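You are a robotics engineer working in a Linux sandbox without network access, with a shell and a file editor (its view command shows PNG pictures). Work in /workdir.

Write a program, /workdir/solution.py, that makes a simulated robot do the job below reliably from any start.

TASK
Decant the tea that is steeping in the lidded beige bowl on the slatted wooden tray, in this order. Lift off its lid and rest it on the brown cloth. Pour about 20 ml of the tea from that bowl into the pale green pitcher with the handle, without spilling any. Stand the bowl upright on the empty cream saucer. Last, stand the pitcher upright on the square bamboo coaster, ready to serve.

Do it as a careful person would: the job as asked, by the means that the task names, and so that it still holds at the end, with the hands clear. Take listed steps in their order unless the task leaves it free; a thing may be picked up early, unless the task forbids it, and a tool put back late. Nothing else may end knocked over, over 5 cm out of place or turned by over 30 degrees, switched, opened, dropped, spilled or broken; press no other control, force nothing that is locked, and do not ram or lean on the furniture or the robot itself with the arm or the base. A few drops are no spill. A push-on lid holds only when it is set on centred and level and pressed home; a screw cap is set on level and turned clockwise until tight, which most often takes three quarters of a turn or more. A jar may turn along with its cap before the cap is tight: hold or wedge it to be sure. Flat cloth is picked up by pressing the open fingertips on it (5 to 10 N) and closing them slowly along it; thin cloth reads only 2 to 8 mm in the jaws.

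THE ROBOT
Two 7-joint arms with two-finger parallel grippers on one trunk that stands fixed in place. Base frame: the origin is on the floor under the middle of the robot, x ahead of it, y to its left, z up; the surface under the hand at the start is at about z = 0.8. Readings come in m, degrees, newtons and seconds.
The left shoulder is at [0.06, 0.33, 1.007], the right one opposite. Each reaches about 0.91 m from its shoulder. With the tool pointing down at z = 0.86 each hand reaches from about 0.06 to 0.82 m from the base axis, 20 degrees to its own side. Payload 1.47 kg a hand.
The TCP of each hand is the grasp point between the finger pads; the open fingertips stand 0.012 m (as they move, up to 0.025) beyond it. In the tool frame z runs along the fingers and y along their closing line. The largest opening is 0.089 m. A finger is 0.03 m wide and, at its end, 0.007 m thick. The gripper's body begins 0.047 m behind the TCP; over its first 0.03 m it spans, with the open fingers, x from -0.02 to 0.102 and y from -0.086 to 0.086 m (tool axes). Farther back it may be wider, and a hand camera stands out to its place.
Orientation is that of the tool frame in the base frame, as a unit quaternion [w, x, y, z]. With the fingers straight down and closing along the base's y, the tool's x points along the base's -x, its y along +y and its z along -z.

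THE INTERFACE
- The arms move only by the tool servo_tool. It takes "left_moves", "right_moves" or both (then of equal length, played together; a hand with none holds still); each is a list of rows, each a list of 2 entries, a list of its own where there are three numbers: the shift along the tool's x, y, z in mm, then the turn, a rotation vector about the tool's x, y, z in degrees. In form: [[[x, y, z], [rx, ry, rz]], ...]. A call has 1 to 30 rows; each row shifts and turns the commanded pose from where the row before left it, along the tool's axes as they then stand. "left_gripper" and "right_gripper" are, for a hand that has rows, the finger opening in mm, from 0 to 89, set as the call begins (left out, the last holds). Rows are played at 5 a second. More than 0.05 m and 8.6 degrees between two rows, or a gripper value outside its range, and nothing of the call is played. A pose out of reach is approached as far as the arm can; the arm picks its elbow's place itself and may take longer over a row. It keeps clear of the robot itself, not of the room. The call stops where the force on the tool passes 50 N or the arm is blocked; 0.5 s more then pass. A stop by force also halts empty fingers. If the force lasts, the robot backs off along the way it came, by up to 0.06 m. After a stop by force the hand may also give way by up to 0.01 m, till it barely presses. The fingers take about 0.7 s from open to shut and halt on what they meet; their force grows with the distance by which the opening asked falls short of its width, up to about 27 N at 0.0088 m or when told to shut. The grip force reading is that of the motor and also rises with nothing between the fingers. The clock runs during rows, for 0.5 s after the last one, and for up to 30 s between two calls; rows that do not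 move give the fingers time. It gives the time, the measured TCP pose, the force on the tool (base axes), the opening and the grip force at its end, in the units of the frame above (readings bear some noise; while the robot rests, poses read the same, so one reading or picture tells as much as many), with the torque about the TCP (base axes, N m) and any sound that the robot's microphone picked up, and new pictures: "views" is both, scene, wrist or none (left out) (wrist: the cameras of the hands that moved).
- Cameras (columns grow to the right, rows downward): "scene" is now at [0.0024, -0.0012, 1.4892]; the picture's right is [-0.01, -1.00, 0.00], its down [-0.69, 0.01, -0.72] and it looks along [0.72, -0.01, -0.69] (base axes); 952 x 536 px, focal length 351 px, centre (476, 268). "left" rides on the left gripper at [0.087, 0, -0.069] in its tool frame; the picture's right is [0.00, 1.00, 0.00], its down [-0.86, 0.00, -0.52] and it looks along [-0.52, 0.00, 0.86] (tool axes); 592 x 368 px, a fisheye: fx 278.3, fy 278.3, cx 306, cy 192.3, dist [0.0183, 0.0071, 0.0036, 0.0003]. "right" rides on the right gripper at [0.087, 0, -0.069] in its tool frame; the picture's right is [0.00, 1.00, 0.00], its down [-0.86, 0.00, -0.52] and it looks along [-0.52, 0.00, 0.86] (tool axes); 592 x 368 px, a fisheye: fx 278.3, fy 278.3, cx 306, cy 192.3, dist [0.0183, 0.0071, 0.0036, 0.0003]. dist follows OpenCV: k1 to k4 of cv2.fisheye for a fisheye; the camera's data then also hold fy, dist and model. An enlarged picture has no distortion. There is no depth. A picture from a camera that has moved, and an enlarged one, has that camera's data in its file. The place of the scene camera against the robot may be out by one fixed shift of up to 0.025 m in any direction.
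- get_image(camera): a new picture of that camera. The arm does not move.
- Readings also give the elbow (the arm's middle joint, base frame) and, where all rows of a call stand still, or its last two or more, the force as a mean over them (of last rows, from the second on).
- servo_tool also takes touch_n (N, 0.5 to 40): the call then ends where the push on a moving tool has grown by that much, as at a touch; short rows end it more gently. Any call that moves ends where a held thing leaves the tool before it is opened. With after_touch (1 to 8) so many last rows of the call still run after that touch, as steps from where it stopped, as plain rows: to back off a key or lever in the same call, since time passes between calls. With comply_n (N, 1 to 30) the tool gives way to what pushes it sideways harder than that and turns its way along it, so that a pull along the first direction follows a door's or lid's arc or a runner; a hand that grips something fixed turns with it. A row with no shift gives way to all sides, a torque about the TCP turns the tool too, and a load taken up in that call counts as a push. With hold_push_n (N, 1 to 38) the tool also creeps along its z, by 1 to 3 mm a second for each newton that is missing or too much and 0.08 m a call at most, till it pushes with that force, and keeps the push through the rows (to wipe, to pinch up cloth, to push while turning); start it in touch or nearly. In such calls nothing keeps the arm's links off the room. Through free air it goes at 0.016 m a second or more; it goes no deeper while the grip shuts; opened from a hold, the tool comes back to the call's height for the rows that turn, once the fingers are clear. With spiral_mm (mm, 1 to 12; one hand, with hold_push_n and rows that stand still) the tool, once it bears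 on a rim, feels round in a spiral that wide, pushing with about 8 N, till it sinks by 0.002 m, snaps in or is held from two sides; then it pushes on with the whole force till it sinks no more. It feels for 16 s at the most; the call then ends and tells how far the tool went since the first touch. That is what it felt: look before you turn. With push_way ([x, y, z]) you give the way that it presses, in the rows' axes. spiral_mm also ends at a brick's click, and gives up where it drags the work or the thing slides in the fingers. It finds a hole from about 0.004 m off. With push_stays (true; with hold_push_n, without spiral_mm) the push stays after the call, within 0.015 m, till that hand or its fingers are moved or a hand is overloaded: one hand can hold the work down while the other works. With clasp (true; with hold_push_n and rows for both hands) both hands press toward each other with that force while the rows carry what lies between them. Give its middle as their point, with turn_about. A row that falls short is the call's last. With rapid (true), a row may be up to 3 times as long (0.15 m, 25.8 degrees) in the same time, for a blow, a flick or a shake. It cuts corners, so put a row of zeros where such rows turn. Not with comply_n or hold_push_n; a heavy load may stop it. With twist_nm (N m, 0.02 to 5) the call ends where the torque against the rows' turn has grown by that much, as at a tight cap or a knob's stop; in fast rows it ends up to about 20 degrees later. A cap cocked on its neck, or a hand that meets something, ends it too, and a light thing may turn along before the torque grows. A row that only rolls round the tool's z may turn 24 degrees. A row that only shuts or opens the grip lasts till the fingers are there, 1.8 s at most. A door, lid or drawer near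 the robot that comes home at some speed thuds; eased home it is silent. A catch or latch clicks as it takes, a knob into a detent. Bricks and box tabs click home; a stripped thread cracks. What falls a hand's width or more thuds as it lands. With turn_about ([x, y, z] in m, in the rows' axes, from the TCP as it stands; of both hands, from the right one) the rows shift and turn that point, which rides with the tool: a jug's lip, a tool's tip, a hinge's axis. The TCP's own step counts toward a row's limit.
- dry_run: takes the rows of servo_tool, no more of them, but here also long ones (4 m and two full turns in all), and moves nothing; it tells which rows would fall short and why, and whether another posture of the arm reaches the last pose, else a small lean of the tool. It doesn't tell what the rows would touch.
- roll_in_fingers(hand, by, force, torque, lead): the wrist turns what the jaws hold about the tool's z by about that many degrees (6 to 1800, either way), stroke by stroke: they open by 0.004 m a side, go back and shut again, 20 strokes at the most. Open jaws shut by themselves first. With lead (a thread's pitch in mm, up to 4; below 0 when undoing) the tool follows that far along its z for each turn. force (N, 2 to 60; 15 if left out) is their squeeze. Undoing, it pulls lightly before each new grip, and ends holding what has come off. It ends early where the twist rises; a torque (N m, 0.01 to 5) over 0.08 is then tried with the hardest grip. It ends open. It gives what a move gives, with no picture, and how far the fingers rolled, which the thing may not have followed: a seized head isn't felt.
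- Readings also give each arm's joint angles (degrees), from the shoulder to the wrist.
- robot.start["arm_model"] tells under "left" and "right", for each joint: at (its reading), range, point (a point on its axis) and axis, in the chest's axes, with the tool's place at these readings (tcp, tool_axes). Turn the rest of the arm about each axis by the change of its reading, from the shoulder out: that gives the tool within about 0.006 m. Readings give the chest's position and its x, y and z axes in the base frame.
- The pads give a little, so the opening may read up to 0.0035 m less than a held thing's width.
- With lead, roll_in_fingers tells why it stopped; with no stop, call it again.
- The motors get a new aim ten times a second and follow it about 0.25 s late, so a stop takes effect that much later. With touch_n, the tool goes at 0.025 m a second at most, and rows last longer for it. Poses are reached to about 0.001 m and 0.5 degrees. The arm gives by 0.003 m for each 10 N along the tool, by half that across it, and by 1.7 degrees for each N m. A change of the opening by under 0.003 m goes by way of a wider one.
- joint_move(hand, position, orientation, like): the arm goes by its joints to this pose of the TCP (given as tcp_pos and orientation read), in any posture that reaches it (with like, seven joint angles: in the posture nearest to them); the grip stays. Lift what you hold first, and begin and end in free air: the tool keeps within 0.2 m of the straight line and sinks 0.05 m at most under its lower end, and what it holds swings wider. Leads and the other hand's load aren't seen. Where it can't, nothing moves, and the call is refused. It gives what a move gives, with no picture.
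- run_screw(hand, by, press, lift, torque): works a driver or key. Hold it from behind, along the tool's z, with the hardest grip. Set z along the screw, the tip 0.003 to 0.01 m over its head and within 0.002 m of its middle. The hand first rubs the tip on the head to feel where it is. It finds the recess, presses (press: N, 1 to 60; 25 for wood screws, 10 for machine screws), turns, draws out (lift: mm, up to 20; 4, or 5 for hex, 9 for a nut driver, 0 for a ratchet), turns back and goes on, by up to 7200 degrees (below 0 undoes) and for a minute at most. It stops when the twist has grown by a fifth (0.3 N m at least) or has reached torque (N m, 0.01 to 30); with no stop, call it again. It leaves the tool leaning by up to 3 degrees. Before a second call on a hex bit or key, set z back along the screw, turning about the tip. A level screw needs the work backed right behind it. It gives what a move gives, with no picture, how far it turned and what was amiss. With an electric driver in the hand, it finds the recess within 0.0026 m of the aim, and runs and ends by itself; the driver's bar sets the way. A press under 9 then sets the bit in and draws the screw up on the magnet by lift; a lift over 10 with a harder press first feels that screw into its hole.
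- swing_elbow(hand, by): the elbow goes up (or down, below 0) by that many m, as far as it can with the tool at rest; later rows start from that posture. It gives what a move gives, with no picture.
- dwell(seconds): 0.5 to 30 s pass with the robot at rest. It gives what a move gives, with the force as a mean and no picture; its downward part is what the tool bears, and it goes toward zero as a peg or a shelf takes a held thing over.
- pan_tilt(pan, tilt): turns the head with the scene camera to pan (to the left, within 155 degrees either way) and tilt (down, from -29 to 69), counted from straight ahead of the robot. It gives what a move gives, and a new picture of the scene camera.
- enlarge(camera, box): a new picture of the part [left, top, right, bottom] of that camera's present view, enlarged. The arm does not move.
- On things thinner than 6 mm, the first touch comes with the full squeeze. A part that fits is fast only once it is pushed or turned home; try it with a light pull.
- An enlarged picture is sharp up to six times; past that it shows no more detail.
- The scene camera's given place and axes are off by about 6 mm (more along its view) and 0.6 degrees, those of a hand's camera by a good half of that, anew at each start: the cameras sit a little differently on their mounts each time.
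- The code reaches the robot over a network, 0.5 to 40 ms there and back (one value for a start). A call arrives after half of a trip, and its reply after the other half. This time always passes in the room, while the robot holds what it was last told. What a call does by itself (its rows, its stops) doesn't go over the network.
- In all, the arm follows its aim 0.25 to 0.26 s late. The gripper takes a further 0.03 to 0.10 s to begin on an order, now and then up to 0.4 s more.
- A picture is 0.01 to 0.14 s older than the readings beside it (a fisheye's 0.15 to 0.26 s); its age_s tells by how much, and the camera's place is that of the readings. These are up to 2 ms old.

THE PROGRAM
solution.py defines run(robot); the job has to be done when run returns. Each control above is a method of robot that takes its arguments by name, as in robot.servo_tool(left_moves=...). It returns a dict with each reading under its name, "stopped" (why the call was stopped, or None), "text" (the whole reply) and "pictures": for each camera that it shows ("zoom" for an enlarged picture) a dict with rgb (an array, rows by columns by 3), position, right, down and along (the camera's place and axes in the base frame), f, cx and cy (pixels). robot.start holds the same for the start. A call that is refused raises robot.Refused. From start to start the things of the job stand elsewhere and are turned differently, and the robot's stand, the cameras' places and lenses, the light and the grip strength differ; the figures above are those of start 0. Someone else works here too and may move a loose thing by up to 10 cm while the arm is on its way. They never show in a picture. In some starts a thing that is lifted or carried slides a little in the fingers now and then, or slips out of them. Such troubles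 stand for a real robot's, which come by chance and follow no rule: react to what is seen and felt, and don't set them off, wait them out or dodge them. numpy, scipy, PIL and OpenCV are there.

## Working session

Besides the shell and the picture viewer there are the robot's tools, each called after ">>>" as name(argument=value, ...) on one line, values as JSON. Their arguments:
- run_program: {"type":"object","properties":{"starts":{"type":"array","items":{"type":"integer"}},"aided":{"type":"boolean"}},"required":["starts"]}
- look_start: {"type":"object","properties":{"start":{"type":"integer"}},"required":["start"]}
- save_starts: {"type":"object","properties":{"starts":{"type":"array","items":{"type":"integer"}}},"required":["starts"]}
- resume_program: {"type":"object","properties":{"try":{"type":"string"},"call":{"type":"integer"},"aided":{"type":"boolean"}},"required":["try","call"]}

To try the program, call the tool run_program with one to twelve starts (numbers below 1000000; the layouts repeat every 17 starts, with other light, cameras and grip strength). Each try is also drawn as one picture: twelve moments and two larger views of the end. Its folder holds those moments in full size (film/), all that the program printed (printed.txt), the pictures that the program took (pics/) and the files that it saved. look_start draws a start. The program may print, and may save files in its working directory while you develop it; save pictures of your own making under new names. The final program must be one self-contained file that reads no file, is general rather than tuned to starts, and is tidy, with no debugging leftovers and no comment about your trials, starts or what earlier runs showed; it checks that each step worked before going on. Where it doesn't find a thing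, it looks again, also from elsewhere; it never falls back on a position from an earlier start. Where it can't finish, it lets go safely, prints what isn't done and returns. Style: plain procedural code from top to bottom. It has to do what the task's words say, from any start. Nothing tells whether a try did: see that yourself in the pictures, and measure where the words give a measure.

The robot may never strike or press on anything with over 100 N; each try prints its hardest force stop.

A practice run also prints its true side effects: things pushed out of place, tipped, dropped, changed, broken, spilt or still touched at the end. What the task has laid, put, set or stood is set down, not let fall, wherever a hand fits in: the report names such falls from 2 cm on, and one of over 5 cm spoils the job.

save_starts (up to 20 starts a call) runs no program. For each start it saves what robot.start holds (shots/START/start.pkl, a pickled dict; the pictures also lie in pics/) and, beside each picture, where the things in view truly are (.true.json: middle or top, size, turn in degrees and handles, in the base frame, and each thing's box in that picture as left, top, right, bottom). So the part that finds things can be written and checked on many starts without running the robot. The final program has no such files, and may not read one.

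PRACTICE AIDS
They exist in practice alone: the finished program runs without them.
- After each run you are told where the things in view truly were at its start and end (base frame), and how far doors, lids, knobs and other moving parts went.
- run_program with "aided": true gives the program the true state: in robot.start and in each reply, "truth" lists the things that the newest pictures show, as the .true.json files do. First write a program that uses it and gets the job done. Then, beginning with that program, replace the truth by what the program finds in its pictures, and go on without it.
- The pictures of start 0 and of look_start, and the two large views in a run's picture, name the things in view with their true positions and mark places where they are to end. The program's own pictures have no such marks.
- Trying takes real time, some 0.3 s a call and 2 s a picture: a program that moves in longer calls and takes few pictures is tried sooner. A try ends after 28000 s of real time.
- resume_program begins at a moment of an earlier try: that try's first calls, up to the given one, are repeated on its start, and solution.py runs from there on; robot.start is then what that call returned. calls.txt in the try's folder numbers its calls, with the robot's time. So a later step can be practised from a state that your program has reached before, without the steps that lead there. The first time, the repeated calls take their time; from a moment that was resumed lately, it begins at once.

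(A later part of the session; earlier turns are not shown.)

```bash
cd /workdir; cat src/c_pics.py
```

```text
# ---------------------------------------------------------------- pictures

def prepare(raw, carrier):
    """A picture as the finders use it. carrier holds the axes of what the camera is mounted on."""
    tone = np.log(cv2.GaussianBlur(raw["rgb"].astype(np.float32), (0, 0), 0.8) + 4)
    pic = {
        "tone": tone, "hidden": np.zeros(tone.shape[:2], np.uint8), "carrier": carrier,
        "position": np.array(raw["position"], float),
        "axes": np.column_stack([raw["right"], raw["down"], raw["along"]]),
        "focal": np.array([raw["f"], raw.get("fy", raw["f"])]),
        "middle": np.array([raw["cx"], raw["cy"]]) - 0.5,
        "dist": raw["dist"] if raw.get("model") == "fisheye" else None,
    }
    if pic["dist"] is not None:
        rows, columns = np.indices(tone.shape[:2])
        pic["hidden"][np.hypot(columns - raw["cx"], rows - raw["cy"]) > 1.05 * raw["f"]] = 1
    return pic


def remount(pic, error):
    """The picture with its camera shifted and turned by a mounting error, given in the carrier's axes."""
    return dict(pic, position=pic["position"] + pic["carrier"] @ error[:3],
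                axes=Rotation.from_rotvec(pic["carrier"] @ error[3:]).as_matrix() @ pic["axes"])


def project(pic, points):
    d = (points - pic["position"]) @ pic["axes"]
    if pic["dist"] is None:
        scale = 1 / np.maximum(d[..., 2], 1e-3)
    else:
        off = np.hypot(d[..., 0], d[..., 1]) + 1e-9
        angle = np.arctan2(off, d[..., 2])
        scale = angle * np.polyval([*pic["dist"][::-1], 1], angle ** 2) / off
    return pic["middle"] + pic["focal"] * d[..., :2] * scale[..., None]


def read_pixels(pic, pixels):
    """Log colours at a 2-D array of pixels, and which of them are in view."""
    pixels = np.clip(pixels, -9, 9999).astype(np.float32)
    tone = cv2.remap(pic["tone"], pixels, None, cv2.INTER_LINEAR, borderMode=cv2.BORDER_REPLICATE)
    hidden = cv2.remap(pic["hidden"], pixels, None, cv2.INTER_NEAREST, borderValue=1)
    return tone, hidden == 0


def hide(pic, points):
    """Mark what lies behind the hull of these points as not in view."""
    cv2.fillConvexPoly(pic["hidden"], cv2.convexHull(project(pic, points).astype(np.int32)), 1)


def hide_round(pic, name, foot, up):
    radius, height = THINGS[name].size + 0.005, THINGS[name].height
    hide(pic, np.vstack([foot + share * height * up + radius * spokes(24, up) for share in (0.3, 1)]))


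def plan_grid(middle, half, step):
    steps = np.arange(-round(half / step), round(half / step) + 1) * step
    x, y = np.meshgrid(steps, steps, indexing="ij")
    return middle + np.stack([x, y, 0 * x], -1)


def counter_grey(pic):
    """Log colour of the bare counter before the robot, the reference for all colours."""
    tone, seen = read_pixels(pic, project(pic, plan_grid(np.array([0.42, 0.0, COUNTER]), 0.2, 0.005)))
    red, green, blue = tone[seen].T
    return np.median(green) + np.array([np.median(red - green), 0, np.median(blue - green)], np.float32)


def exposure(pic):
    """How much lighter than the reference the bare counter shows in this picture."""
    tone, seen = read_pixels(pic, project(pic, plan_grid(np.array([0.45, 0.0, COUNTER]), 0.4, 0.005)))
    bare = seen & has_colour(tone, "grey")
    return np.median(tone[bare][:, 1]) if bare.sum() > 200 else 0.0


def has_colour(tone, colour):
    red, blue = tone[..., 0] - tone[..., 1], tone[..., 2] - tone[..., 1]
    values = np.degrees(np.arctan2(red, -blue)), np.hypot(red, blue), tone[..., 1]
    return np.all([(low < v) & (v < high) for v, (low, high) in zip(values, COLOURS[colour])], axis=0)


# ---------------------------------------------------------------- finding things in a picture

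def tray_outline(pic):
    """Corners of the largest red patch at the tray's height, or None."""
    grid = plan_grid(np.array([0.6, 0.0, TRAY]), 0.6, 0.005)
    tone, seen = read_pixels(pic, project(pic, grid))
    red = cv2.morphologyEx((has_colour(tone, "red") & seen).astype(np.uint8), cv2.MORPH_CLOSE, np.ones((5, 5)))
    count, labels, stats, _ = cv2.connectedComponentsWithStats(red)
    areas = stats[1:, cv2.CC_STAT_AREA] * 0.005 ** 2
    if count < 2 or areas.max() < 0.03:
        return None
    return cv2.convexHull(grid[labels == 1 + areas.argmax()][:, :2].astype(np.float32))[:, 0]


def within(outline, grid):
    step = grid[1, 0, 0] - grid[0, 0, 0]
    corners = np.round((outline - grid[0, 0, :2]) / step)[:, ::-1].astype(np.int32)
    return cv2.fillConvexPoly(np.zeros(grid.shape[:2], np.uint8), corners, 1) > 0


def round_scores(pic, grid, name, least_seen):
    """For each grid point, how much of a circle about it looks like the thing's rim.

    A disc ends in an edge; a ring is paler than what lies on both sides of it.
    """
    colour, outline, radius = THINGS[name][:3]
    step = grid[1, 0, 0] - grid[0, 0, 0]
    tone, seen = read_pixels(pic, project(pic, grid))
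    coloured, light = has_colour(tone, colour), tone[..., 2].copy()
    hits, views = np.zeros(seen.shape), np.zeros(seen.shape)
    for spoke in spokes(48):
        def at(image, beyond):
            return np.roll(image, np.round(-(radius + beyond) * spoke[:2] / step).astype(int), (0, 1))
        if outline == "ring":
            strength = np.minimum((at(light, 0) - at(light, 0.005)) / 0.2, (at(light, 0) - at(light, -0.006)) / 0.1)
        else:
            strength = np.abs(at(tone, -step) - at(tone, step)).sum(-1) / 0.5
        in_view = at(seen, 0.004) & at(seen, -max(THINGS[name].insets))
        hits += np.clip(strength, 0, 1) * in_view * np.all([at(coloured, -d) for d in THINGS[name].insets], axis=0)
        views += in_view
    return hits / np.maximum(views, 48 * least_seen)


def square_scores(pic, grid, name, least_seen):
    """For each grid point, how well a square about it has the thing's colour, with bare counter around it."""
    colour, _, half = THINGS[name][:3]
    step = grid[1, 0, 0] - grid[0, 0, 0]
    tone, seen = read_pixels(pic, project(pic, grid))
    coloured, bare, seen = np.float32([has_colour(tone, colour) & seen, has_colour(tone, "grey") & seen, seen])
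    offsets = plan_grid(np.zeros(3), 1.42 * (half + 0.015), step)

    def share(image, area):
        weights = area / area.sum()
        return cv2.filter2D(image, -1, weights) / np.maximum(cv2.filter2D(seen, -1, weights), least_seen)

    scores = []
    for turn in np.arange(0, 90, 7.5):
        extent = np.maximum(abs(offsets @ way(turn)), abs(offsets @ way(turn + 90)))
        scores.append(share(coloured, extent < half) * share(bare, (extent >= half) & (extent < half + 0.015)))
    return np.max(scores, axis=0)


def rim_marks(pic, name, middle, axis, window):
    """Where each spoke crosses the thing's rim, within window of the given circle: (offsets, pixels, normals)."""
    colour, outline, radius = THINGS[name][:3]
    offsets = radius * spokes(96, axis)
    pixels = project(pic, middle + offsets)
    along = np.roll(pixels, -1, 0) - np.roll(pixels, 1, 0)
    normals = along[:, ::-1] * [-1, 1] / np.linalg.norm(along, axis=1, keepdims=True)
    scale = pic["focal"][0] / np.linalg.norm(middle - pic["position"])
    lines = pixels[:, None] + np.arange(-window * scale - 1, window * scale + 1, 0.25)[:, None] * normals[:, None]
    tone, seen = read_pixels(pic, lines)
    if outline == "ring":
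        strength = tone[:, 2:-2, 2]
    else:
        inward = read_pixels(pic, lines[:, 2:-2] - 0.003 * scale * normals[:, None])[0]
        light = np.exp(2.2 * tone)  # undoing the gamma keeps a blurred edge in its place
        strength = np.linalg.norm(light[:, 4:] - light[:, :-4], axis=-1) * (0.2 + has_colour(inward, colour))
    best = np.where(seen[:, 4:] & seen[:, :-4], strength, -np.inf).argmax(1) + 2
    keep = read_pixels(pic, pixels[:, None] + np.array([[-2], [2]]) * normals[:, None])[1].all(1)
    return offsets[keep], lines[np.arange(len(lines)), best][keep], normals[keep]


def misfit(pic, marks, middle, turn=(0, 0, 0)):
    """Pixels by which a circle, turned about its middle, misses its marks."""
    offsets, pixels, normals = marks
    return ((project(pic, middle + offsets @ Rotation.from_rotvec(turn).as_matrix().T) - pixels) * normals).sum(1)


def solve(residuals, start):
    return least_squares(residuals, start, loss="cauchy", f_scale=0.6, x_scale=0.001)


def fit_level_rim(pic, name, middle, free=np.eye(2, 3)):
    """Middle of a level rim, from a near guess that may be off along the free directions."""
    for window in (0.006, 0.003, 0.0015):
        marks = rim_marks(pic, name, middle, UP, window)
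        if len(marks[0]) >= 12:
            middle = middle + solve(lambda x: misfit(pic, marks, middle + x @ free), np.zeros(len(free))).x @ free
    return middle


def fit_free_rim(pic, name, middle, axis):
    """Middle and axis of a rim in any pose, from a near guess, and the share of its marks that fit."""
    for window in (0.016, 0.010, 0.006, 0.003, 0.0015):
        marks = rim_marks(pic, name, middle, axis, window)
        if len(marks[0]) < 30:
            return middle, axis, 0.0
        across = 20 * spokes(4, axis)[:2]
        fit = solve(lambda x: misfit(pic, marks, middle + x[:3], x[3:] @ across), np.zeros(5))
        middle, axis = middle + fit.x[:3], Rotation.from_rotvec(fit.x[3:] @ across).apply(axis)
    return middle, axis, np.mean(abs(fit.fun) < 0.003 * pic["focal"][0])


def find(pic, name, near, reach, tray, shun=()):
    """Middle of the thing's outline, at near's height and within reach of near, or None."""
    _, outline, size, height, _, least_score = THINGS[name]
    wide = reach > 0.2
    grid = plan_grid(near, reach + 1.5 * size, 0.004 if wide else 0.002)
    scores = (square_scores if outline == "square" else round_scores)(pic, grid, name, 0.9 if wide else 0.33)
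    scores *= np.linalg.norm(grid - near, axis=-1) <= reach
    scores *= within(tray, grid) == (near[2] - height > (COUNTER + TRAY) / 2)
    for place in shun:
        scores *= np.linalg.norm((grid - place)[..., :2], axis=-1) > size
    best = grid[np.unravel_index(scores.argmax(), scores.shape)]
    if scores.max() < least_score:
        return None
    return best if outline == "square" else fit_level_rim(pic, name, best)


def handle_heading(pic, rim):
    """Direction in which the pitcher's handle stands out, seen from straight above, or None."""
    headings = np.arange(0, 360, 2.0)
    points = rim - 0.015 * UP + np.array([[r * way(h) for r in np.arange(0.050, 0.066, 0.001)] for h in headings])
    tone, seen = read_pixels(pic, project(pic, points))
    green = (has_colour(tone, "green") & seen).mean(1)
    green = np.mean([np.roll(green, k) for k in range(-3, 4)], axis=0)
    return headings[green.argmax()] if green.max() > 0.15 else None


def tea_volume(pic, rim, axis):
    """Tea in the level bowl: the volume whose surface ends where the wall turns dark, or None."""
    volumes = np.arange(TEA_ML[0], TEA_ML[-1], 0.25)
    middles = rim - np.interp(volumes, TEA_ML, TEA_DEPTH)[:, None, None] * axis
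    radii = np.interp(volumes, TEA_ML, TEA_RADIUS)[:, None, None]
    contrast = np.zeros(len(volumes))
    for shift in plan_grid(np.zeros(3), 0.0015, 0.0005).reshape(-1, 3):
        inside, outside = (read_pixels(pic, project(pic, middles + shift + (radii + side) * spokes(60)))[0]
                           for side in (-0.0003, 0.0003))
        step = np.clip(outside[..., 1] - inside[..., 1], 0, 0.2) * has_colour(outside, "wall")
        contrast = np.maximum(contrast, step.mean(1))
    return volumes[contrast.argmax()] if contrast.max() > 0.05 else None
```

```bash
cd /workdir; cat src/d_arm.py
```

```text
# ---------------------------------------------------------------- moving

def pose(job, hand):
    w, x, y, z = job["now"][hand + "_orientation"]
    return np.array(job["now"][hand + "_tcp_pos"]), Rotation.from_quat([x, y, z, w]).as_matrix()


def turn_between(axes, other):
    return Rotation.from_matrix(axes.T @ other).as_rotvec(degrees=True)


def miss(job, hand, place, axes):
    """How far the hand is from a pose, in units of what counts as having reached it."""
    reached, reached_axes = pose(job, hand)
    return max(np.linalg.norm(reached - place) / 0.006, np.linalg.norm(turn_between(reached_axes, axes)) / 2.5)


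def servo(job, hand, rows, **options):
    """Play the rows and make sure that a load is still held firmly. Returns why they were stopped, or None."""
    job["now"] = job["robot"].servo_tool(**{hand + "_moves": rows}, **options)
    stopped = job["now"]["stopped"]
    if job["load"][hand]:
        check_load(job, hand)
    return stopped


def play(job, hand, poses, **options):
    """Lead the hand through these poses. True if the touch asked for ended the way."""
    rows, (place, axes) = [], pose(job, hand)
    for next_place, next_axes in poses:
        rows.append([(axes.T @ (next_place - place) * 1000).tolist(), turn_between(axes, next_axes).tolist()])
        place, axes = next_place, next_axes
    for first in range(0, len(rows), 30):
        stopped = servo(job, hand, rows[first:first + 30], **options)
        if stopped and "left the tool" in stopped:  # but it has been caught again: go on from here
            nearest = np.argmin([miss(job, hand, *aim) for aim in poses])
            return play(job, hand, poses[nearest:], **options)
        if stopped and "touch_n" in options:
            return True
        if stopped:
            raise RuntimeError(stopped)
    if miss(job, hand, place, axes) > 1:
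        raise RuntimeError(f"the {hand} hand fell short of its aim")
    return False


def move(job, hand, place, axes, speed=0.13, spin=30, **options):
    """Straight, eased move that ends at rest."""
    start, start_axes = pose(job, hand)
    turn = turn_between(start_axes, axes)
    count = int(np.ceil(5 * max(np.linalg.norm(place - start) / speed, np.linalg.norm(turn) / spin, 0.2)))
    shares = np.cumsum([1 / 3, 2 / 3] + [1] * (count - 1) + [2 / 3, 1 / 3, 0]) / (count + 1)
    return play(job, hand, [(start + k * (place - start),
                             start_axes @ Rotation.from_rotvec(k * turn, degrees=True).as_matrix())
                            for k in shares], **options)


def shift(job, hand, by, **options):
    place, axes = pose(job, hand)
    return move(job, hand, place + by, axes, **options)


def travel(job, hand, place, axes):
    """Take the empty hand by its joints to a pose in free air, with the elbow up."""
    x, y, z, w = Rotation.from_matrix(axes).as_quat().tolist()
    job["now"] = job["robot"].joint_move(hand=hand, position=place.tolist(), orientation=[w, x, y, z],
                                         like=[INWARD[hand] * float(bearing(hand, place)), 0, 0, 110, 0, 40, 0])
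    if job["now"]["stopped"]:
        raise RuntimeError(job["now"]["stopped"])


def rise(job, hand):
    """Lift the empty hand clear of everything on the counter."""
    short = 1.03 - pose(job, hand)[0][2]
    if short > 0.01:
        shift(job, hand, short * UP)


def park(job, hand):
    rise(job, hand)
    travel(job, hand, np.array([0.47, 1.15 * SHOULDER[hand][1], 1.22]), tool_axes(0, 45))


def handier(left_place, right_reach, right_place, left_reach):
    """The right hand, unless the left place is beyond it and the right place is within the left's reach."""
    beyond = apart(left_place, SHOULDER["right"]) > right_reach
    return "left" if beyond and apart(right_place, SHOULDER["left"]) < left_reach else "right"


# ---------------------------------------------------------------- holding

def opening(job, hand):
    return job["now"][hand + "_width"] * 1000


def set_fingers(job, hand, width, lift=0.0):
    place, axes = pose(job, hand)
    play(job, hand, [(place + lift * UP, axes)] * 3, **{hand + "_gripper": float(width)})


def check_load(job, hand):
    """Tell from the opening of the fingers whether their load has slid or is gone, and keep up the squeeze."""
    load = job["load"][hand]
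    name, width = load["name"], opening(job, hand)
    if width < GRIPS[name].least:
        job["load"][hand] = None
        place, axes = pose(job, hand)
        foot = place + axes @ load["foot"]
        on_tray = cv2.pointPolygonTest(job["tray"], foot[:2].tolist(), False) > 0
        job["place"][name] = at_height(foot, (TRAY if on_tray else COUNTER) + THINGS[name].height)
        raise RuntimeError(f"the {name} is not in the fingers")
    if name == "pitcher" and width < PITCHER_NECK_MM:
        load["foot"][2] = PITCHER_NECK_HOLD
    if width - load["asked"] < GRIPS[name].squeeze - 1.5:
        load["asked"] = width - GRIPS[name].squeeze
        servo(job, hand, [[[0, 0, 0], [0, 0, 0]]] * 2, **{hand + "_gripper": load["asked"]})


def take(job, hand, name, foot, heading, place, axes):
    """Feel the way in to the given tool pose and shut the fingers on the thing that stands at foot."""
    grip = GRIPS[name]
    if move(job, hand, place, axes, speed=0.02, touch_n=3, **{hand + "_gripper": grip.before}):
        if np.linalg.norm(pose(job, hand)[0] - place) > 0.005:
            raise RuntimeError(f"the fingers met something on their way to the {name}")
        set_fingers(job, hand, grip.before, 0.003)
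    set_fingers(job, hand, grip.shutting)
    if abs(opening(job, hand) - grip.holding) > 5:
        raise RuntimeError(f"the fingers have no good hold of the {name}")
    place, axes = pose(job, hand)
    job["load"][hand] = {"name": name, "foot": axes.T @ (foot - place), "axes": axes.T @ thing_axes(heading),
                         "home": (foot, heading), "asked": grip.shutting}
    check_load(job, hand)


def set_down(job, hand, foot, heading):
    """Lower the load till it stands at foot, let go and draw the fingers back."""
    load = job["load"][hand]
    move(job, hand, *carrying(load, foot + 0.025 * UP, heading), speed=0.06)
    if load["name"] == "bowl":
        picture(job, hand)
        move(job, hand, *carrying(load, foot + 0.012 * UP, heading), speed=0.03)
    if not move(job, hand, *carrying(load, foot - 0.012 * UP, heading), speed=0.007, touch_n=1.5):
        raise RuntimeError(f"the {load['name']} found nothing to stand on")
    job["load"][hand] = None
    job["place"][load["name"]] = foot + THINGS[load["name"]].height * UP
    grip = GRIPS[load["name"]]
    for width in np.arange(opening(job, hand) + 3.5, grip.holding + 6, 3.5):  # lets it sink gently if it rode up
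        set_fingers(job, hand, width, 0.001)
    draw_back(job, hand, grip.after)


def draw_back(job, hand, width):
    set_fingers(job, hand, width, 0.001)
    shift(job, hand, -0.07 * pose(job, hand)[1][:, 2], speed=0.05)


def let_go(job):
    """Stand what is held back where it was taken from, and take both hands out of the way."""
    for hand, load in job["load"].items():
        place, axes = pose(job, hand)
        if load:
            forward = axes @ load["axes"][:, 0]
            foot, heading = load["home"]
            height = OVER_COASTER if load["name"] == "pitcher" else CARRY
            move(job, hand, *carrying(load, at_height(place + axes @ load["foot"], height),
                                      np.degrees(np.arctan2(forward[1], forward[0]))), speed=0.05)
            move(job, hand, *carrying(load, at_height(foot, height), heading))
            set_down(job, hand, foot, heading)
        elif place[2] < 1.0:
            draw_back(job, hand, 89)
        park(job, hand)


# ---------------------------------------------------------------- looking

def picture(job, camera, box=None):
    """A new picture, with the camera's mounting error taken out and the hand and its load masked."""
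    if box:
        raw = job["robot"].enlarge(camera=camera, box=box)["pictures"]["zoom"]
    else:
        raw = job["robot"].get_image(camera=camera)["pictures"][camera]
    place, axes = (None, np.eye(3)) if camera == "scene" else pose(job, camera)
    pic = remount(prepare(raw, axes), job["mount"][camera])
    if camera not in job["grey"]:
        job["grey"][camera] = counter_grey(pic)
    pic["tone"] -= job["grey"][camera]
    pic["tone"] -= exposure(pic)
    if camera == "scene":
        return pic
    load = job["load"][camera]
    if load:
        if load["name"] == "bowl":
            pic["bowl in view"] = follow_bowl(pic, load, place, axes)
        if load["name"] == "pitcher":  # its handle and spout
            pic["hidden"] |= cv2.dilate(has_colour(pic["tone"], "green").astype(np.uint8), np.ones((7, 7)))
        hide_round(pic, load["name"], place + axes @ load["foot"], axes @ load["axes"][:, 2])
    half = job["now"][camera + "_width"] / 2
    finger = np.array([[x, half + y, z] for x in (-0.017, 0.017)
                       for y, z in ((0, 0.022), (0.012, 0.022), (0, -0.047), (0.04, -0.047))])
    for side in (-1, 1):
        hide(pic, place + finger * [1, side, 1] @ axes.T)
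    return pic


def follow_bowl(pic, load, place, axes):
    """Update how the bowl sits in the fingers from its rim; False if the rim can't be made out."""
    up = axes @ load["axes"][:, 2]
    rim = place + axes @ load["foot"] + LIP[2] * up
    for guess in (0, 0, 0), (0.008, 0, 0), (0, 0, 0.008), (-0.008, 0, 0), (0, 0, -0.008):
        middle, axis, share = fit_free_rim(pic, "bowl", rim + axes @ guess, up)
        if share > 0.6:
            up = axes.T @ axis
            forward = np.cross(up, [0, 1, 0]) / np.hypot(up[0], up[2])
            load["axes"] = np.column_stack([forward, np.cross(up, forward), up])
            load["foot"] = axes.T @ (middle - place) - LIP[2] * up
            return True
    return False


def locate(job, pic, name, near, reach):
    """Find a thing in a picture; the lid is not to be mistaken for the other things of its colour."""
    shun = [job["place"][other] for other in ("bowl", "coaster") if name == "lid"]
    return find(pic, name, near, reach, job["tray"], shun)


def search(job, names):
    """Find things with the head's camera, turning it this way and that until all are seen."""
    missing = list(names)
    for pan, tilt in (0, 52), (-25, 50), (25, 50), (0, 38):
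        if not np.allclose(job["now"]["head pan, tilt"], (pan, tilt), atol=1):
            job["now"] = job["robot"].pan_tilt(pan=pan, tilt=tilt)
        pic = picture(job, "scene")
        if job["tray"] is None:
            job["tray"] = tray_outline(pic)
        for name in missing.copy() if job["tray"] is not None else ():
            first_height = (TRAY if name in ("bowl", "saucer") else COUNTER) + THINGS[name].height
            height = job["place"][name][2] if name in job["place"] else first_height
            found = locate(job, pic, name, np.array([0.5, 0.0, height]), 0.7)
            if found is not None:
                job["place"][name] = found
                missing.remove(name)
        if not missing:
            return
    raise RuntimeError("can't see the " + " or the ".join(missing))


def sight(job, hand, name, view, tolerance=0.015):
    """Take up the pose view(place of the thing) and look, until it is seen where it was expected."""
    for _ in range(6):
        expected = job["place"][name]
        move(job, hand, *view(expected))
        pic = picture(job, hand)
        found = locate(job, pic, name, expected, 0.13)
        if found is None:
            search(job, [name])
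            continue
        job["place"][name] = found
        if apart(found, expected) < tolerance:
            return pic
    raise RuntimeError(f"can't get a steady view of the {name}")


def go_over(job, hand, name):
    """Bring the empty hand over a thing and look straight down on it."""
    def view(place):
        return view_pose(place, bearing(hand, place), 58, 0.25)
    rise(job, hand)
    travel(job, hand, *view(job["place"][name]))
    return sight(job, hand, name, view)


def calibrate(job, hand):
    """Work out how the hand's camera sits on its mount from four views of the bowl's rim."""
    pic = go_over(job, hand, "bowl")
    views = [(pic, fit_level_rim(pic, "bowl", job["place"]["bowl"], np.eye(3)))]
    for turn, pitch in (50, 30), (10, 65), (-35, 45):
        pic = sight(job, hand, "bowl",
                    lambda rim: view_pose(rim, bearing(hand, rim) + INWARD[hand] * turn, pitch, 0.21))
        views.append((pic, fit_level_rim(pic, "bowl", job["place"]["bowl"], np.eye(3))))

    def direction_and_range(pic, point):
        return np.append(project(pic, point) / 0.5, np.linalg.norm(point - pic["position"]) / 0.001)

    def residuals(x):
        """Misses of the views, and the mounting error itself, each in units of its usual size."""
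        misses = [direction_and_range(remount(pic, x[:6]), job["place"]["bowl"] + [*x[6:], 0])
                  - direction_and_range(pic, seen) for pic, seen in views]
        return np.concatenate(misses + [x[:3] / 0.004, x[3:6] / 0.007])

    fit = least_squares(residuals, np.zeros(8), x_scale=0.001)
    if abs(fit.fun).max() > 6:
        raise RuntimeError("the views of the bowl disagree")
    job["mount"][hand], job["place"]["bowl"] = fit.x[:6], job["place"]["bowl"] + [*fit.x[6:], 0]


def check_stands(job, pic, name, base, tolerance):
    """Make sure that the thing just seen is on its base, and that the base doesn't show somewhere else."""
    hide_round(pic, name, job["place"][name] - THINGS[name].height * UP, UP)
    found = locate(job, pic, base, job["place"][base], 0.13)
    if found is not None:
        job["place"][base] = found
    if apart(job["place"][name], job["place"][base]) > tolerance:
        raise RuntimeError(f"the {name} is not in the middle of the {base}")
```

```bash
cd /workdir; cat src/e_steps.py
```

```text
# ---------------------------------------------------------------- the steps

def look_round(job):
    """Find everything, and bring the head's camera into line with the right hand's."""
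    for hand in SHOULDER:
        park(job, hand)
        picture(job, hand)
    search(job, ["bowl", "cloth", "pitcher", "coaster"])
    seen_by_head = job["place"]["bowl"]
    calibrate(job, "right")
    error = job["place"]["bowl"] - seen_by_head
    if np.linalg.norm(error) < 0.06:
        job["mount"]["scene"][:3] += error
        job["tray"] += error[:2].astype(np.float32)
        for name in "cloth", "pitcher", "coaster":
            job["place"][name] = job["place"][name] + error


def lift_lid(job, hand):
    """Take the lid by its knob: off the bowl, or from where it has got to."""
    on_bowl = apart(job["place"].get("lid", job["place"]["bowl"]), job["place"]["bowl"]) < 0.03
    name, over_foot = ("bowl", LID_SEAT) if on_bowl else ("lid", THINGS["lid"].height)
    if pose(job, hand)[0][2] > 1.15:
        go_over(job, hand, name)
    sight(job, hand, name, lambda rim: (rim + (0.0975 - over_foot) * UP, tool_axes(bearing(hand, rim), 50)))
    foot = job["place"][name] - over_foot * UP
    heading = bearing(hand, foot)
    take(job, hand, "lid", foot, heading, foot + 0.0405 * UP - 0.004 * way(heading), tool_axes(heading, 50))
    shift(job, hand, (CARRY - foot[2]) * UP, speed=0.05)


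def rest_lid(job):
    hand = handier(job["place"]["cloth"], 0.81, job["place"]["bowl"], 0.80)
    if hand == "left":
        park(job, "right")
    if not job["mount"][hand].any():
        calibrate(job, hand)
    lift_lid(job, hand)

    def facing(cloth):
        """A near cloth is met from the side, so that the wrist never stands straight."""
        return bearing(hand, cloth) + INWARD[hand] * np.interp(apart(cloth, SHOULDER[hand]), (0.6, 0.72), (35, 0))

    sight(job, hand, "cloth", lambda cloth: carrying(
        job["load"][hand], at_height(cloth - 0.09 * way(facing(cloth)), CARRY), facing(cloth)), 0.03)
    cloth = job["place"]["cloth"]
    heading = facing(cloth)
    spot = cloth - np.clip(apart(cloth, SHOULDER[hand]) - 0.82, 0, 0.04) * way(heading)
    set_down(job, hand, spot, heading)

    pic = sight(job, hand, "lid", lambda lid: view_pose(lid, heading, 50, 0.24))
    check_stands(job, pic, "lid", "cloth", 0.05)
    if hand == "left":
        park(job, hand)


def bowl_grip(foot, heading):
    """Tool pose that cradles the bowl low on its flaring wall."""
    return foot + 0.029 * UP - 0.013 * way(heading), tool_axes(heading, 24)


def free_heading(job, pic):
    """Heading from which the open fingers best clear the cups and the saucer beside the bowl."""
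    foot = job["place"]["bowl"] - LIP[2] * UP
    neighbours = []
    for name in "cup", "cup", "saucer":
        found = find(pic, name, at_height(foot, TRAY + THINGS[name].height), 0.16, job["tray"],
                     [place for place, _ in neighbours])
        if found is not None:
            neighbours.append((found, THINGS[name].size + 0.001))
            job["place"][name] = found
    fingers = np.array([[x, y, z] for x in (-0.015, 0, 0.015) for y in (-0.0515, 0.0515)
                        for z in np.linspace(-0.045, 0.012, 20)])
    easiest = bearing("right", foot) + 55

    def merit(heading):
        place, axes = bowl_grip(foot, heading)
        points = place + fingers @ axes.T
        gaps = [np.hypot(np.maximum(np.linalg.norm((points - rim)[:, :2], axis=1) - radius, 0),
                         np.maximum(points[:, 2] - rim[2], 0)).min() for rim, radius in neighbours]
        return min(gaps + [0.008]) - 0.00005 * abs(heading - easiest)
    return max(easiest + np.arange(-90, 32, 2), key=merit)


def lift_bowl(job):
    heading = free_heading(job, go_over(job, "right", "bowl"))

    def before(rim, up=0.0):
        place, axes = bowl_grip(rim - LIP[2] * UP, heading)
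        return place - 0.075 * axes[:, 2] + up * UP, axes
    rim = job["place"]["bowl"]
    move(job, "right", *before(rim, 0.06))
    sight(job, "right", "bowl", before)
    if apart(job["place"]["bowl"], rim) > 0.008:
        raise RuntimeError("the bowl has been moved")
    foot = job["place"]["bowl"] - LIP[2] * UP
    take(job, "right", "bowl", foot, heading, *bowl_grip(foot, heading))
    shift(job, "right", (CARRY - foot[2]) * UP, speed=0.05)
    picture(job, "right")


def measure_tea(job):
    load = job["load"]["right"]
    for _ in range(2):
        pic = picture(job, "right", [166, 100, 446, 368])
        place, axes = pose(job, "right")
        up = axes @ load["axes"][:, 2]
        volume = tea_volume(pic, place + axes @ load["foot"] + LIP[2] * up, up) if pic["bowl in view"] else None
        if volume is not None:
            return volume
        shift(job, "right", 0.02 * UP)
    raise RuntimeError("can't make out the level of the tea")


def pouring_pose(job, rim, tilt, short=0.008, above=None):
    """Tool pose with the bowl tipped and its lip short of the pitcher's middle, above its rim."""
    heading = bearing("right", rim) + np.interp(apart(rim, SHOULDER["right"]), (0.25, 0.45, 0.7), (95, 62, 40))
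    above = above or np.interp(tilt, (32, 45, 53), (0.045, 0.028, 0.022))
    return carrying(job["load"]["right"], rim - short * way(heading) + above * UP, heading, tilt, LIP)


def tip_bowl(job, steepest):
    """Tip the bowl over the pitcher in stages, watching how it sits; returns the tilt that it reached."""
    rim, tilt = job["place"]["pitcher"], 32.0
    for stage, rests in (steepest - 9, 0), (steepest - 3, 0), (steepest, 12):
        if opening(job, "right") < BOWL_LOW_MM - 2:
            break
        tilts = [*np.linspace(tilt, stage, int(abs(stage - tilt)) + 2)[1:]] + [stage] * (rests + 1)
        play(job, "right", [pouring_pose(job, rim, t) for t in tilts])
        picture(job, "right")
        tilt = np.degrees(np.arccos(pose(job, "right")[1][2] @ job["load"]["right"]["axes"][:, 2]))
    play(job, "right", [pouring_pose(job, rim, t) for t in [*np.linspace(tilt, 32, 9)[1:], 32, 32, 32]])
    return tilt


def pour_tea(job):
    def level_beside():
        move(job, "right", *pouring_pose(job, job["place"]["pitcher"], 0, 0.085, 0.12), spin=20)
        play(job, "right", [pose(job, "right")] * 4)
        return measure_tea(job)

    lift_bowl(job)
    left = level_beside()
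    keep = job.setdefault("tea at first", left) - WANTED_ML
    job.setdefault("tilt", POUR_TILT - (keep - POUR_LEFT_ML) / POUR_ML_PER_DEGREE)
    for _ in range(4):
        if left < keep + 2.2:
            break
        if opening(job, "right") < BOWL_LOW_MM:
            raise RuntimeError("the bowl has ridden up in the fingers and needs a new grip")
        sight(job, "right", "pitcher", lambda rim: pouring_pose(job, rim, 26, 0.085, 0.075))
        sight(job, "right", "pitcher", lambda rim: pouring_pose(job, rim, 32), 0.005)
        reached = tip_bowl(job, job["tilt"])
        left = level_beside()
        job["tilt"] = reached + min((left - keep) / POUR_ML_PER_DEGREE, 8)
    print(f"Poured {job['tea at first'] - left:.0f} ml.")
    if abs(left - keep) > 5:
        raise RuntimeError(f"that is not about {WANTED_ML:.0f} ml")


def stand_bowl(job):
    if not job["load"]["right"]:
        lift_bowl(job)
    if "saucer" not in job["place"]:
        search(job, ["saucer"])

    def over(saucer, short=0.0, tilt=0.0):
        heading = bearing("right", saucer) + 50
        return carrying(job["load"]["right"], at_height(saucer - short * way(heading), CARRY), heading, tilt)
    move(job, "right", *over(job["place"]["saucer"], 0.14))
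    sight(job, "right", "saucer", lambda saucer: over(saucer, 0.14, 30))
    saucer = job["place"]["saucer"]
    heading = bearing("right", saucer) + 50
    move(job, "right", *over(saucer), speed=0.1)
    set_down(job, "right", at_height(saucer, TRAY + WELL), heading)

    pic = sight(job, "right", "bowl", lambda rim: view_pose(rim, heading, 20, 0.16))
    if fit_free_rim(pic, "bowl", job["place"]["bowl"], UP)[1][2] < np.cos(np.radians(8)):
        raise RuntimeError("the bowl does not stand upright")
    check_stands(job, pic, "bowl", "saucer", 0.008)


def stand_pitcher(job):
    hand = handier(job["place"]["pitcher"], 0.65, job["place"]["coaster"], 0.70)
    if hand == "left":
        park(job, "right")
    handle = handle_heading(go_over(job, hand, "pitcher"), job["place"]["pitcher"])
    if handle is None:
        raise RuntimeError("can't see the pitcher's handle")
    rim = job["place"]["pitcher"]
    offset = np.clip((handle - bearing(hand, rim) + 90) % 180 - 90, -65, 65)
    heading = bearing(hand, rim) + offset
    axes = tool_axes(heading, 90)
    move(job, hand, rim + 0.08 * UP, axes, **{hand + "_gripper": 89})
    sight(job, hand, "pitcher", lambda seen: (seen + 0.04 * UP, axes))
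    if apart(job["place"]["pitcher"], rim) > 0.012:
        raise RuntimeError("the pitcher has been moved")
    rim = job["place"]["pitcher"]
    foot = rim - THINGS["pitcher"].height * UP
    take(job, hand, "pitcher", foot, heading, foot + PITCHER_HOLD * UP, axes)
    load = job["load"][hand]

    def facing(coaster):
        """Sideways where the reach allows, so that the handle points past the tray."""
        aside = np.interp(apart(coaster, SHOULDER[hand]), (0.55, 0.68), (85, 0))
        return bearing(hand, coaster) + np.copysign(aside, offset)

    coaster = job["place"]["coaster"]
    if apart(foot, coaster) > 0.13:
        move(job, hand, *carrying(load, at_height(foot, OVER_COUNTER), heading), speed=0.05)
        foot, heading = coaster + (foot - coaster) * 0.11 / apart(foot, coaster), facing(coaster)
        move(job, hand, *carrying(load, at_height(foot, OVER_COUNTER), heading), speed=0.1)
    move(job, hand, *carrying(load, at_height(foot, OVER_COASTER), heading), speed=0.05)
    sight(job, hand, "coaster", lambda coaster: carrying(
        load, at_height(coaster - 0.055 * way(facing(coaster)), OVER_COASTER), facing(coaster)))
    coaster = job["place"]["coaster"]
    set_down(job, hand, at_height(coaster, COUNTER + WELL), facing(coaster))

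    axes = pose(job, hand)[1]
    pic = sight(job, hand, "pitcher", lambda seen: (seen + 0.09 * UP, axes))
    check_stands(job, pic, "pitcher", "coaster", 0.012)
    park(job, hand)


def attempt(job, action):
    """Carry out an action; False, with the reason printed, if it failed."""
    try:
        action(job)
        return True
    except (RuntimeError, job["robot"].Refused) as trouble:
        print(f"{action.__name__}: {trouble}")
        return False


def run(robot):
    job = {"robot": robot, "now": robot.start, "place": {}, "tray": None, "grey": {},
           "mount": {camera: np.zeros(6) for camera in ("scene", "left", "right")},
           "load": {"right": None, "left": None}}
    steps = [(look_round, "finding the things"), (rest_lid, "lid on the cloth"),
             (pour_tea, "tea in the pitcher"), (stand_bowl, "bowl on the saucer"),
             (stand_pitcher, "pitcher on the coaster")]
    for index, (step, _) in enumerate(steps):
        for _ in range(6):
            if attempt(job, step):
                break
            attempt(job, let_go) or attempt(job, let_go)
        else:
            print("Not done: " + ", ".join(what for _, what in steps[index:]) + ".")
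            return
    print("The tea is decanted and ready to serve.")
```

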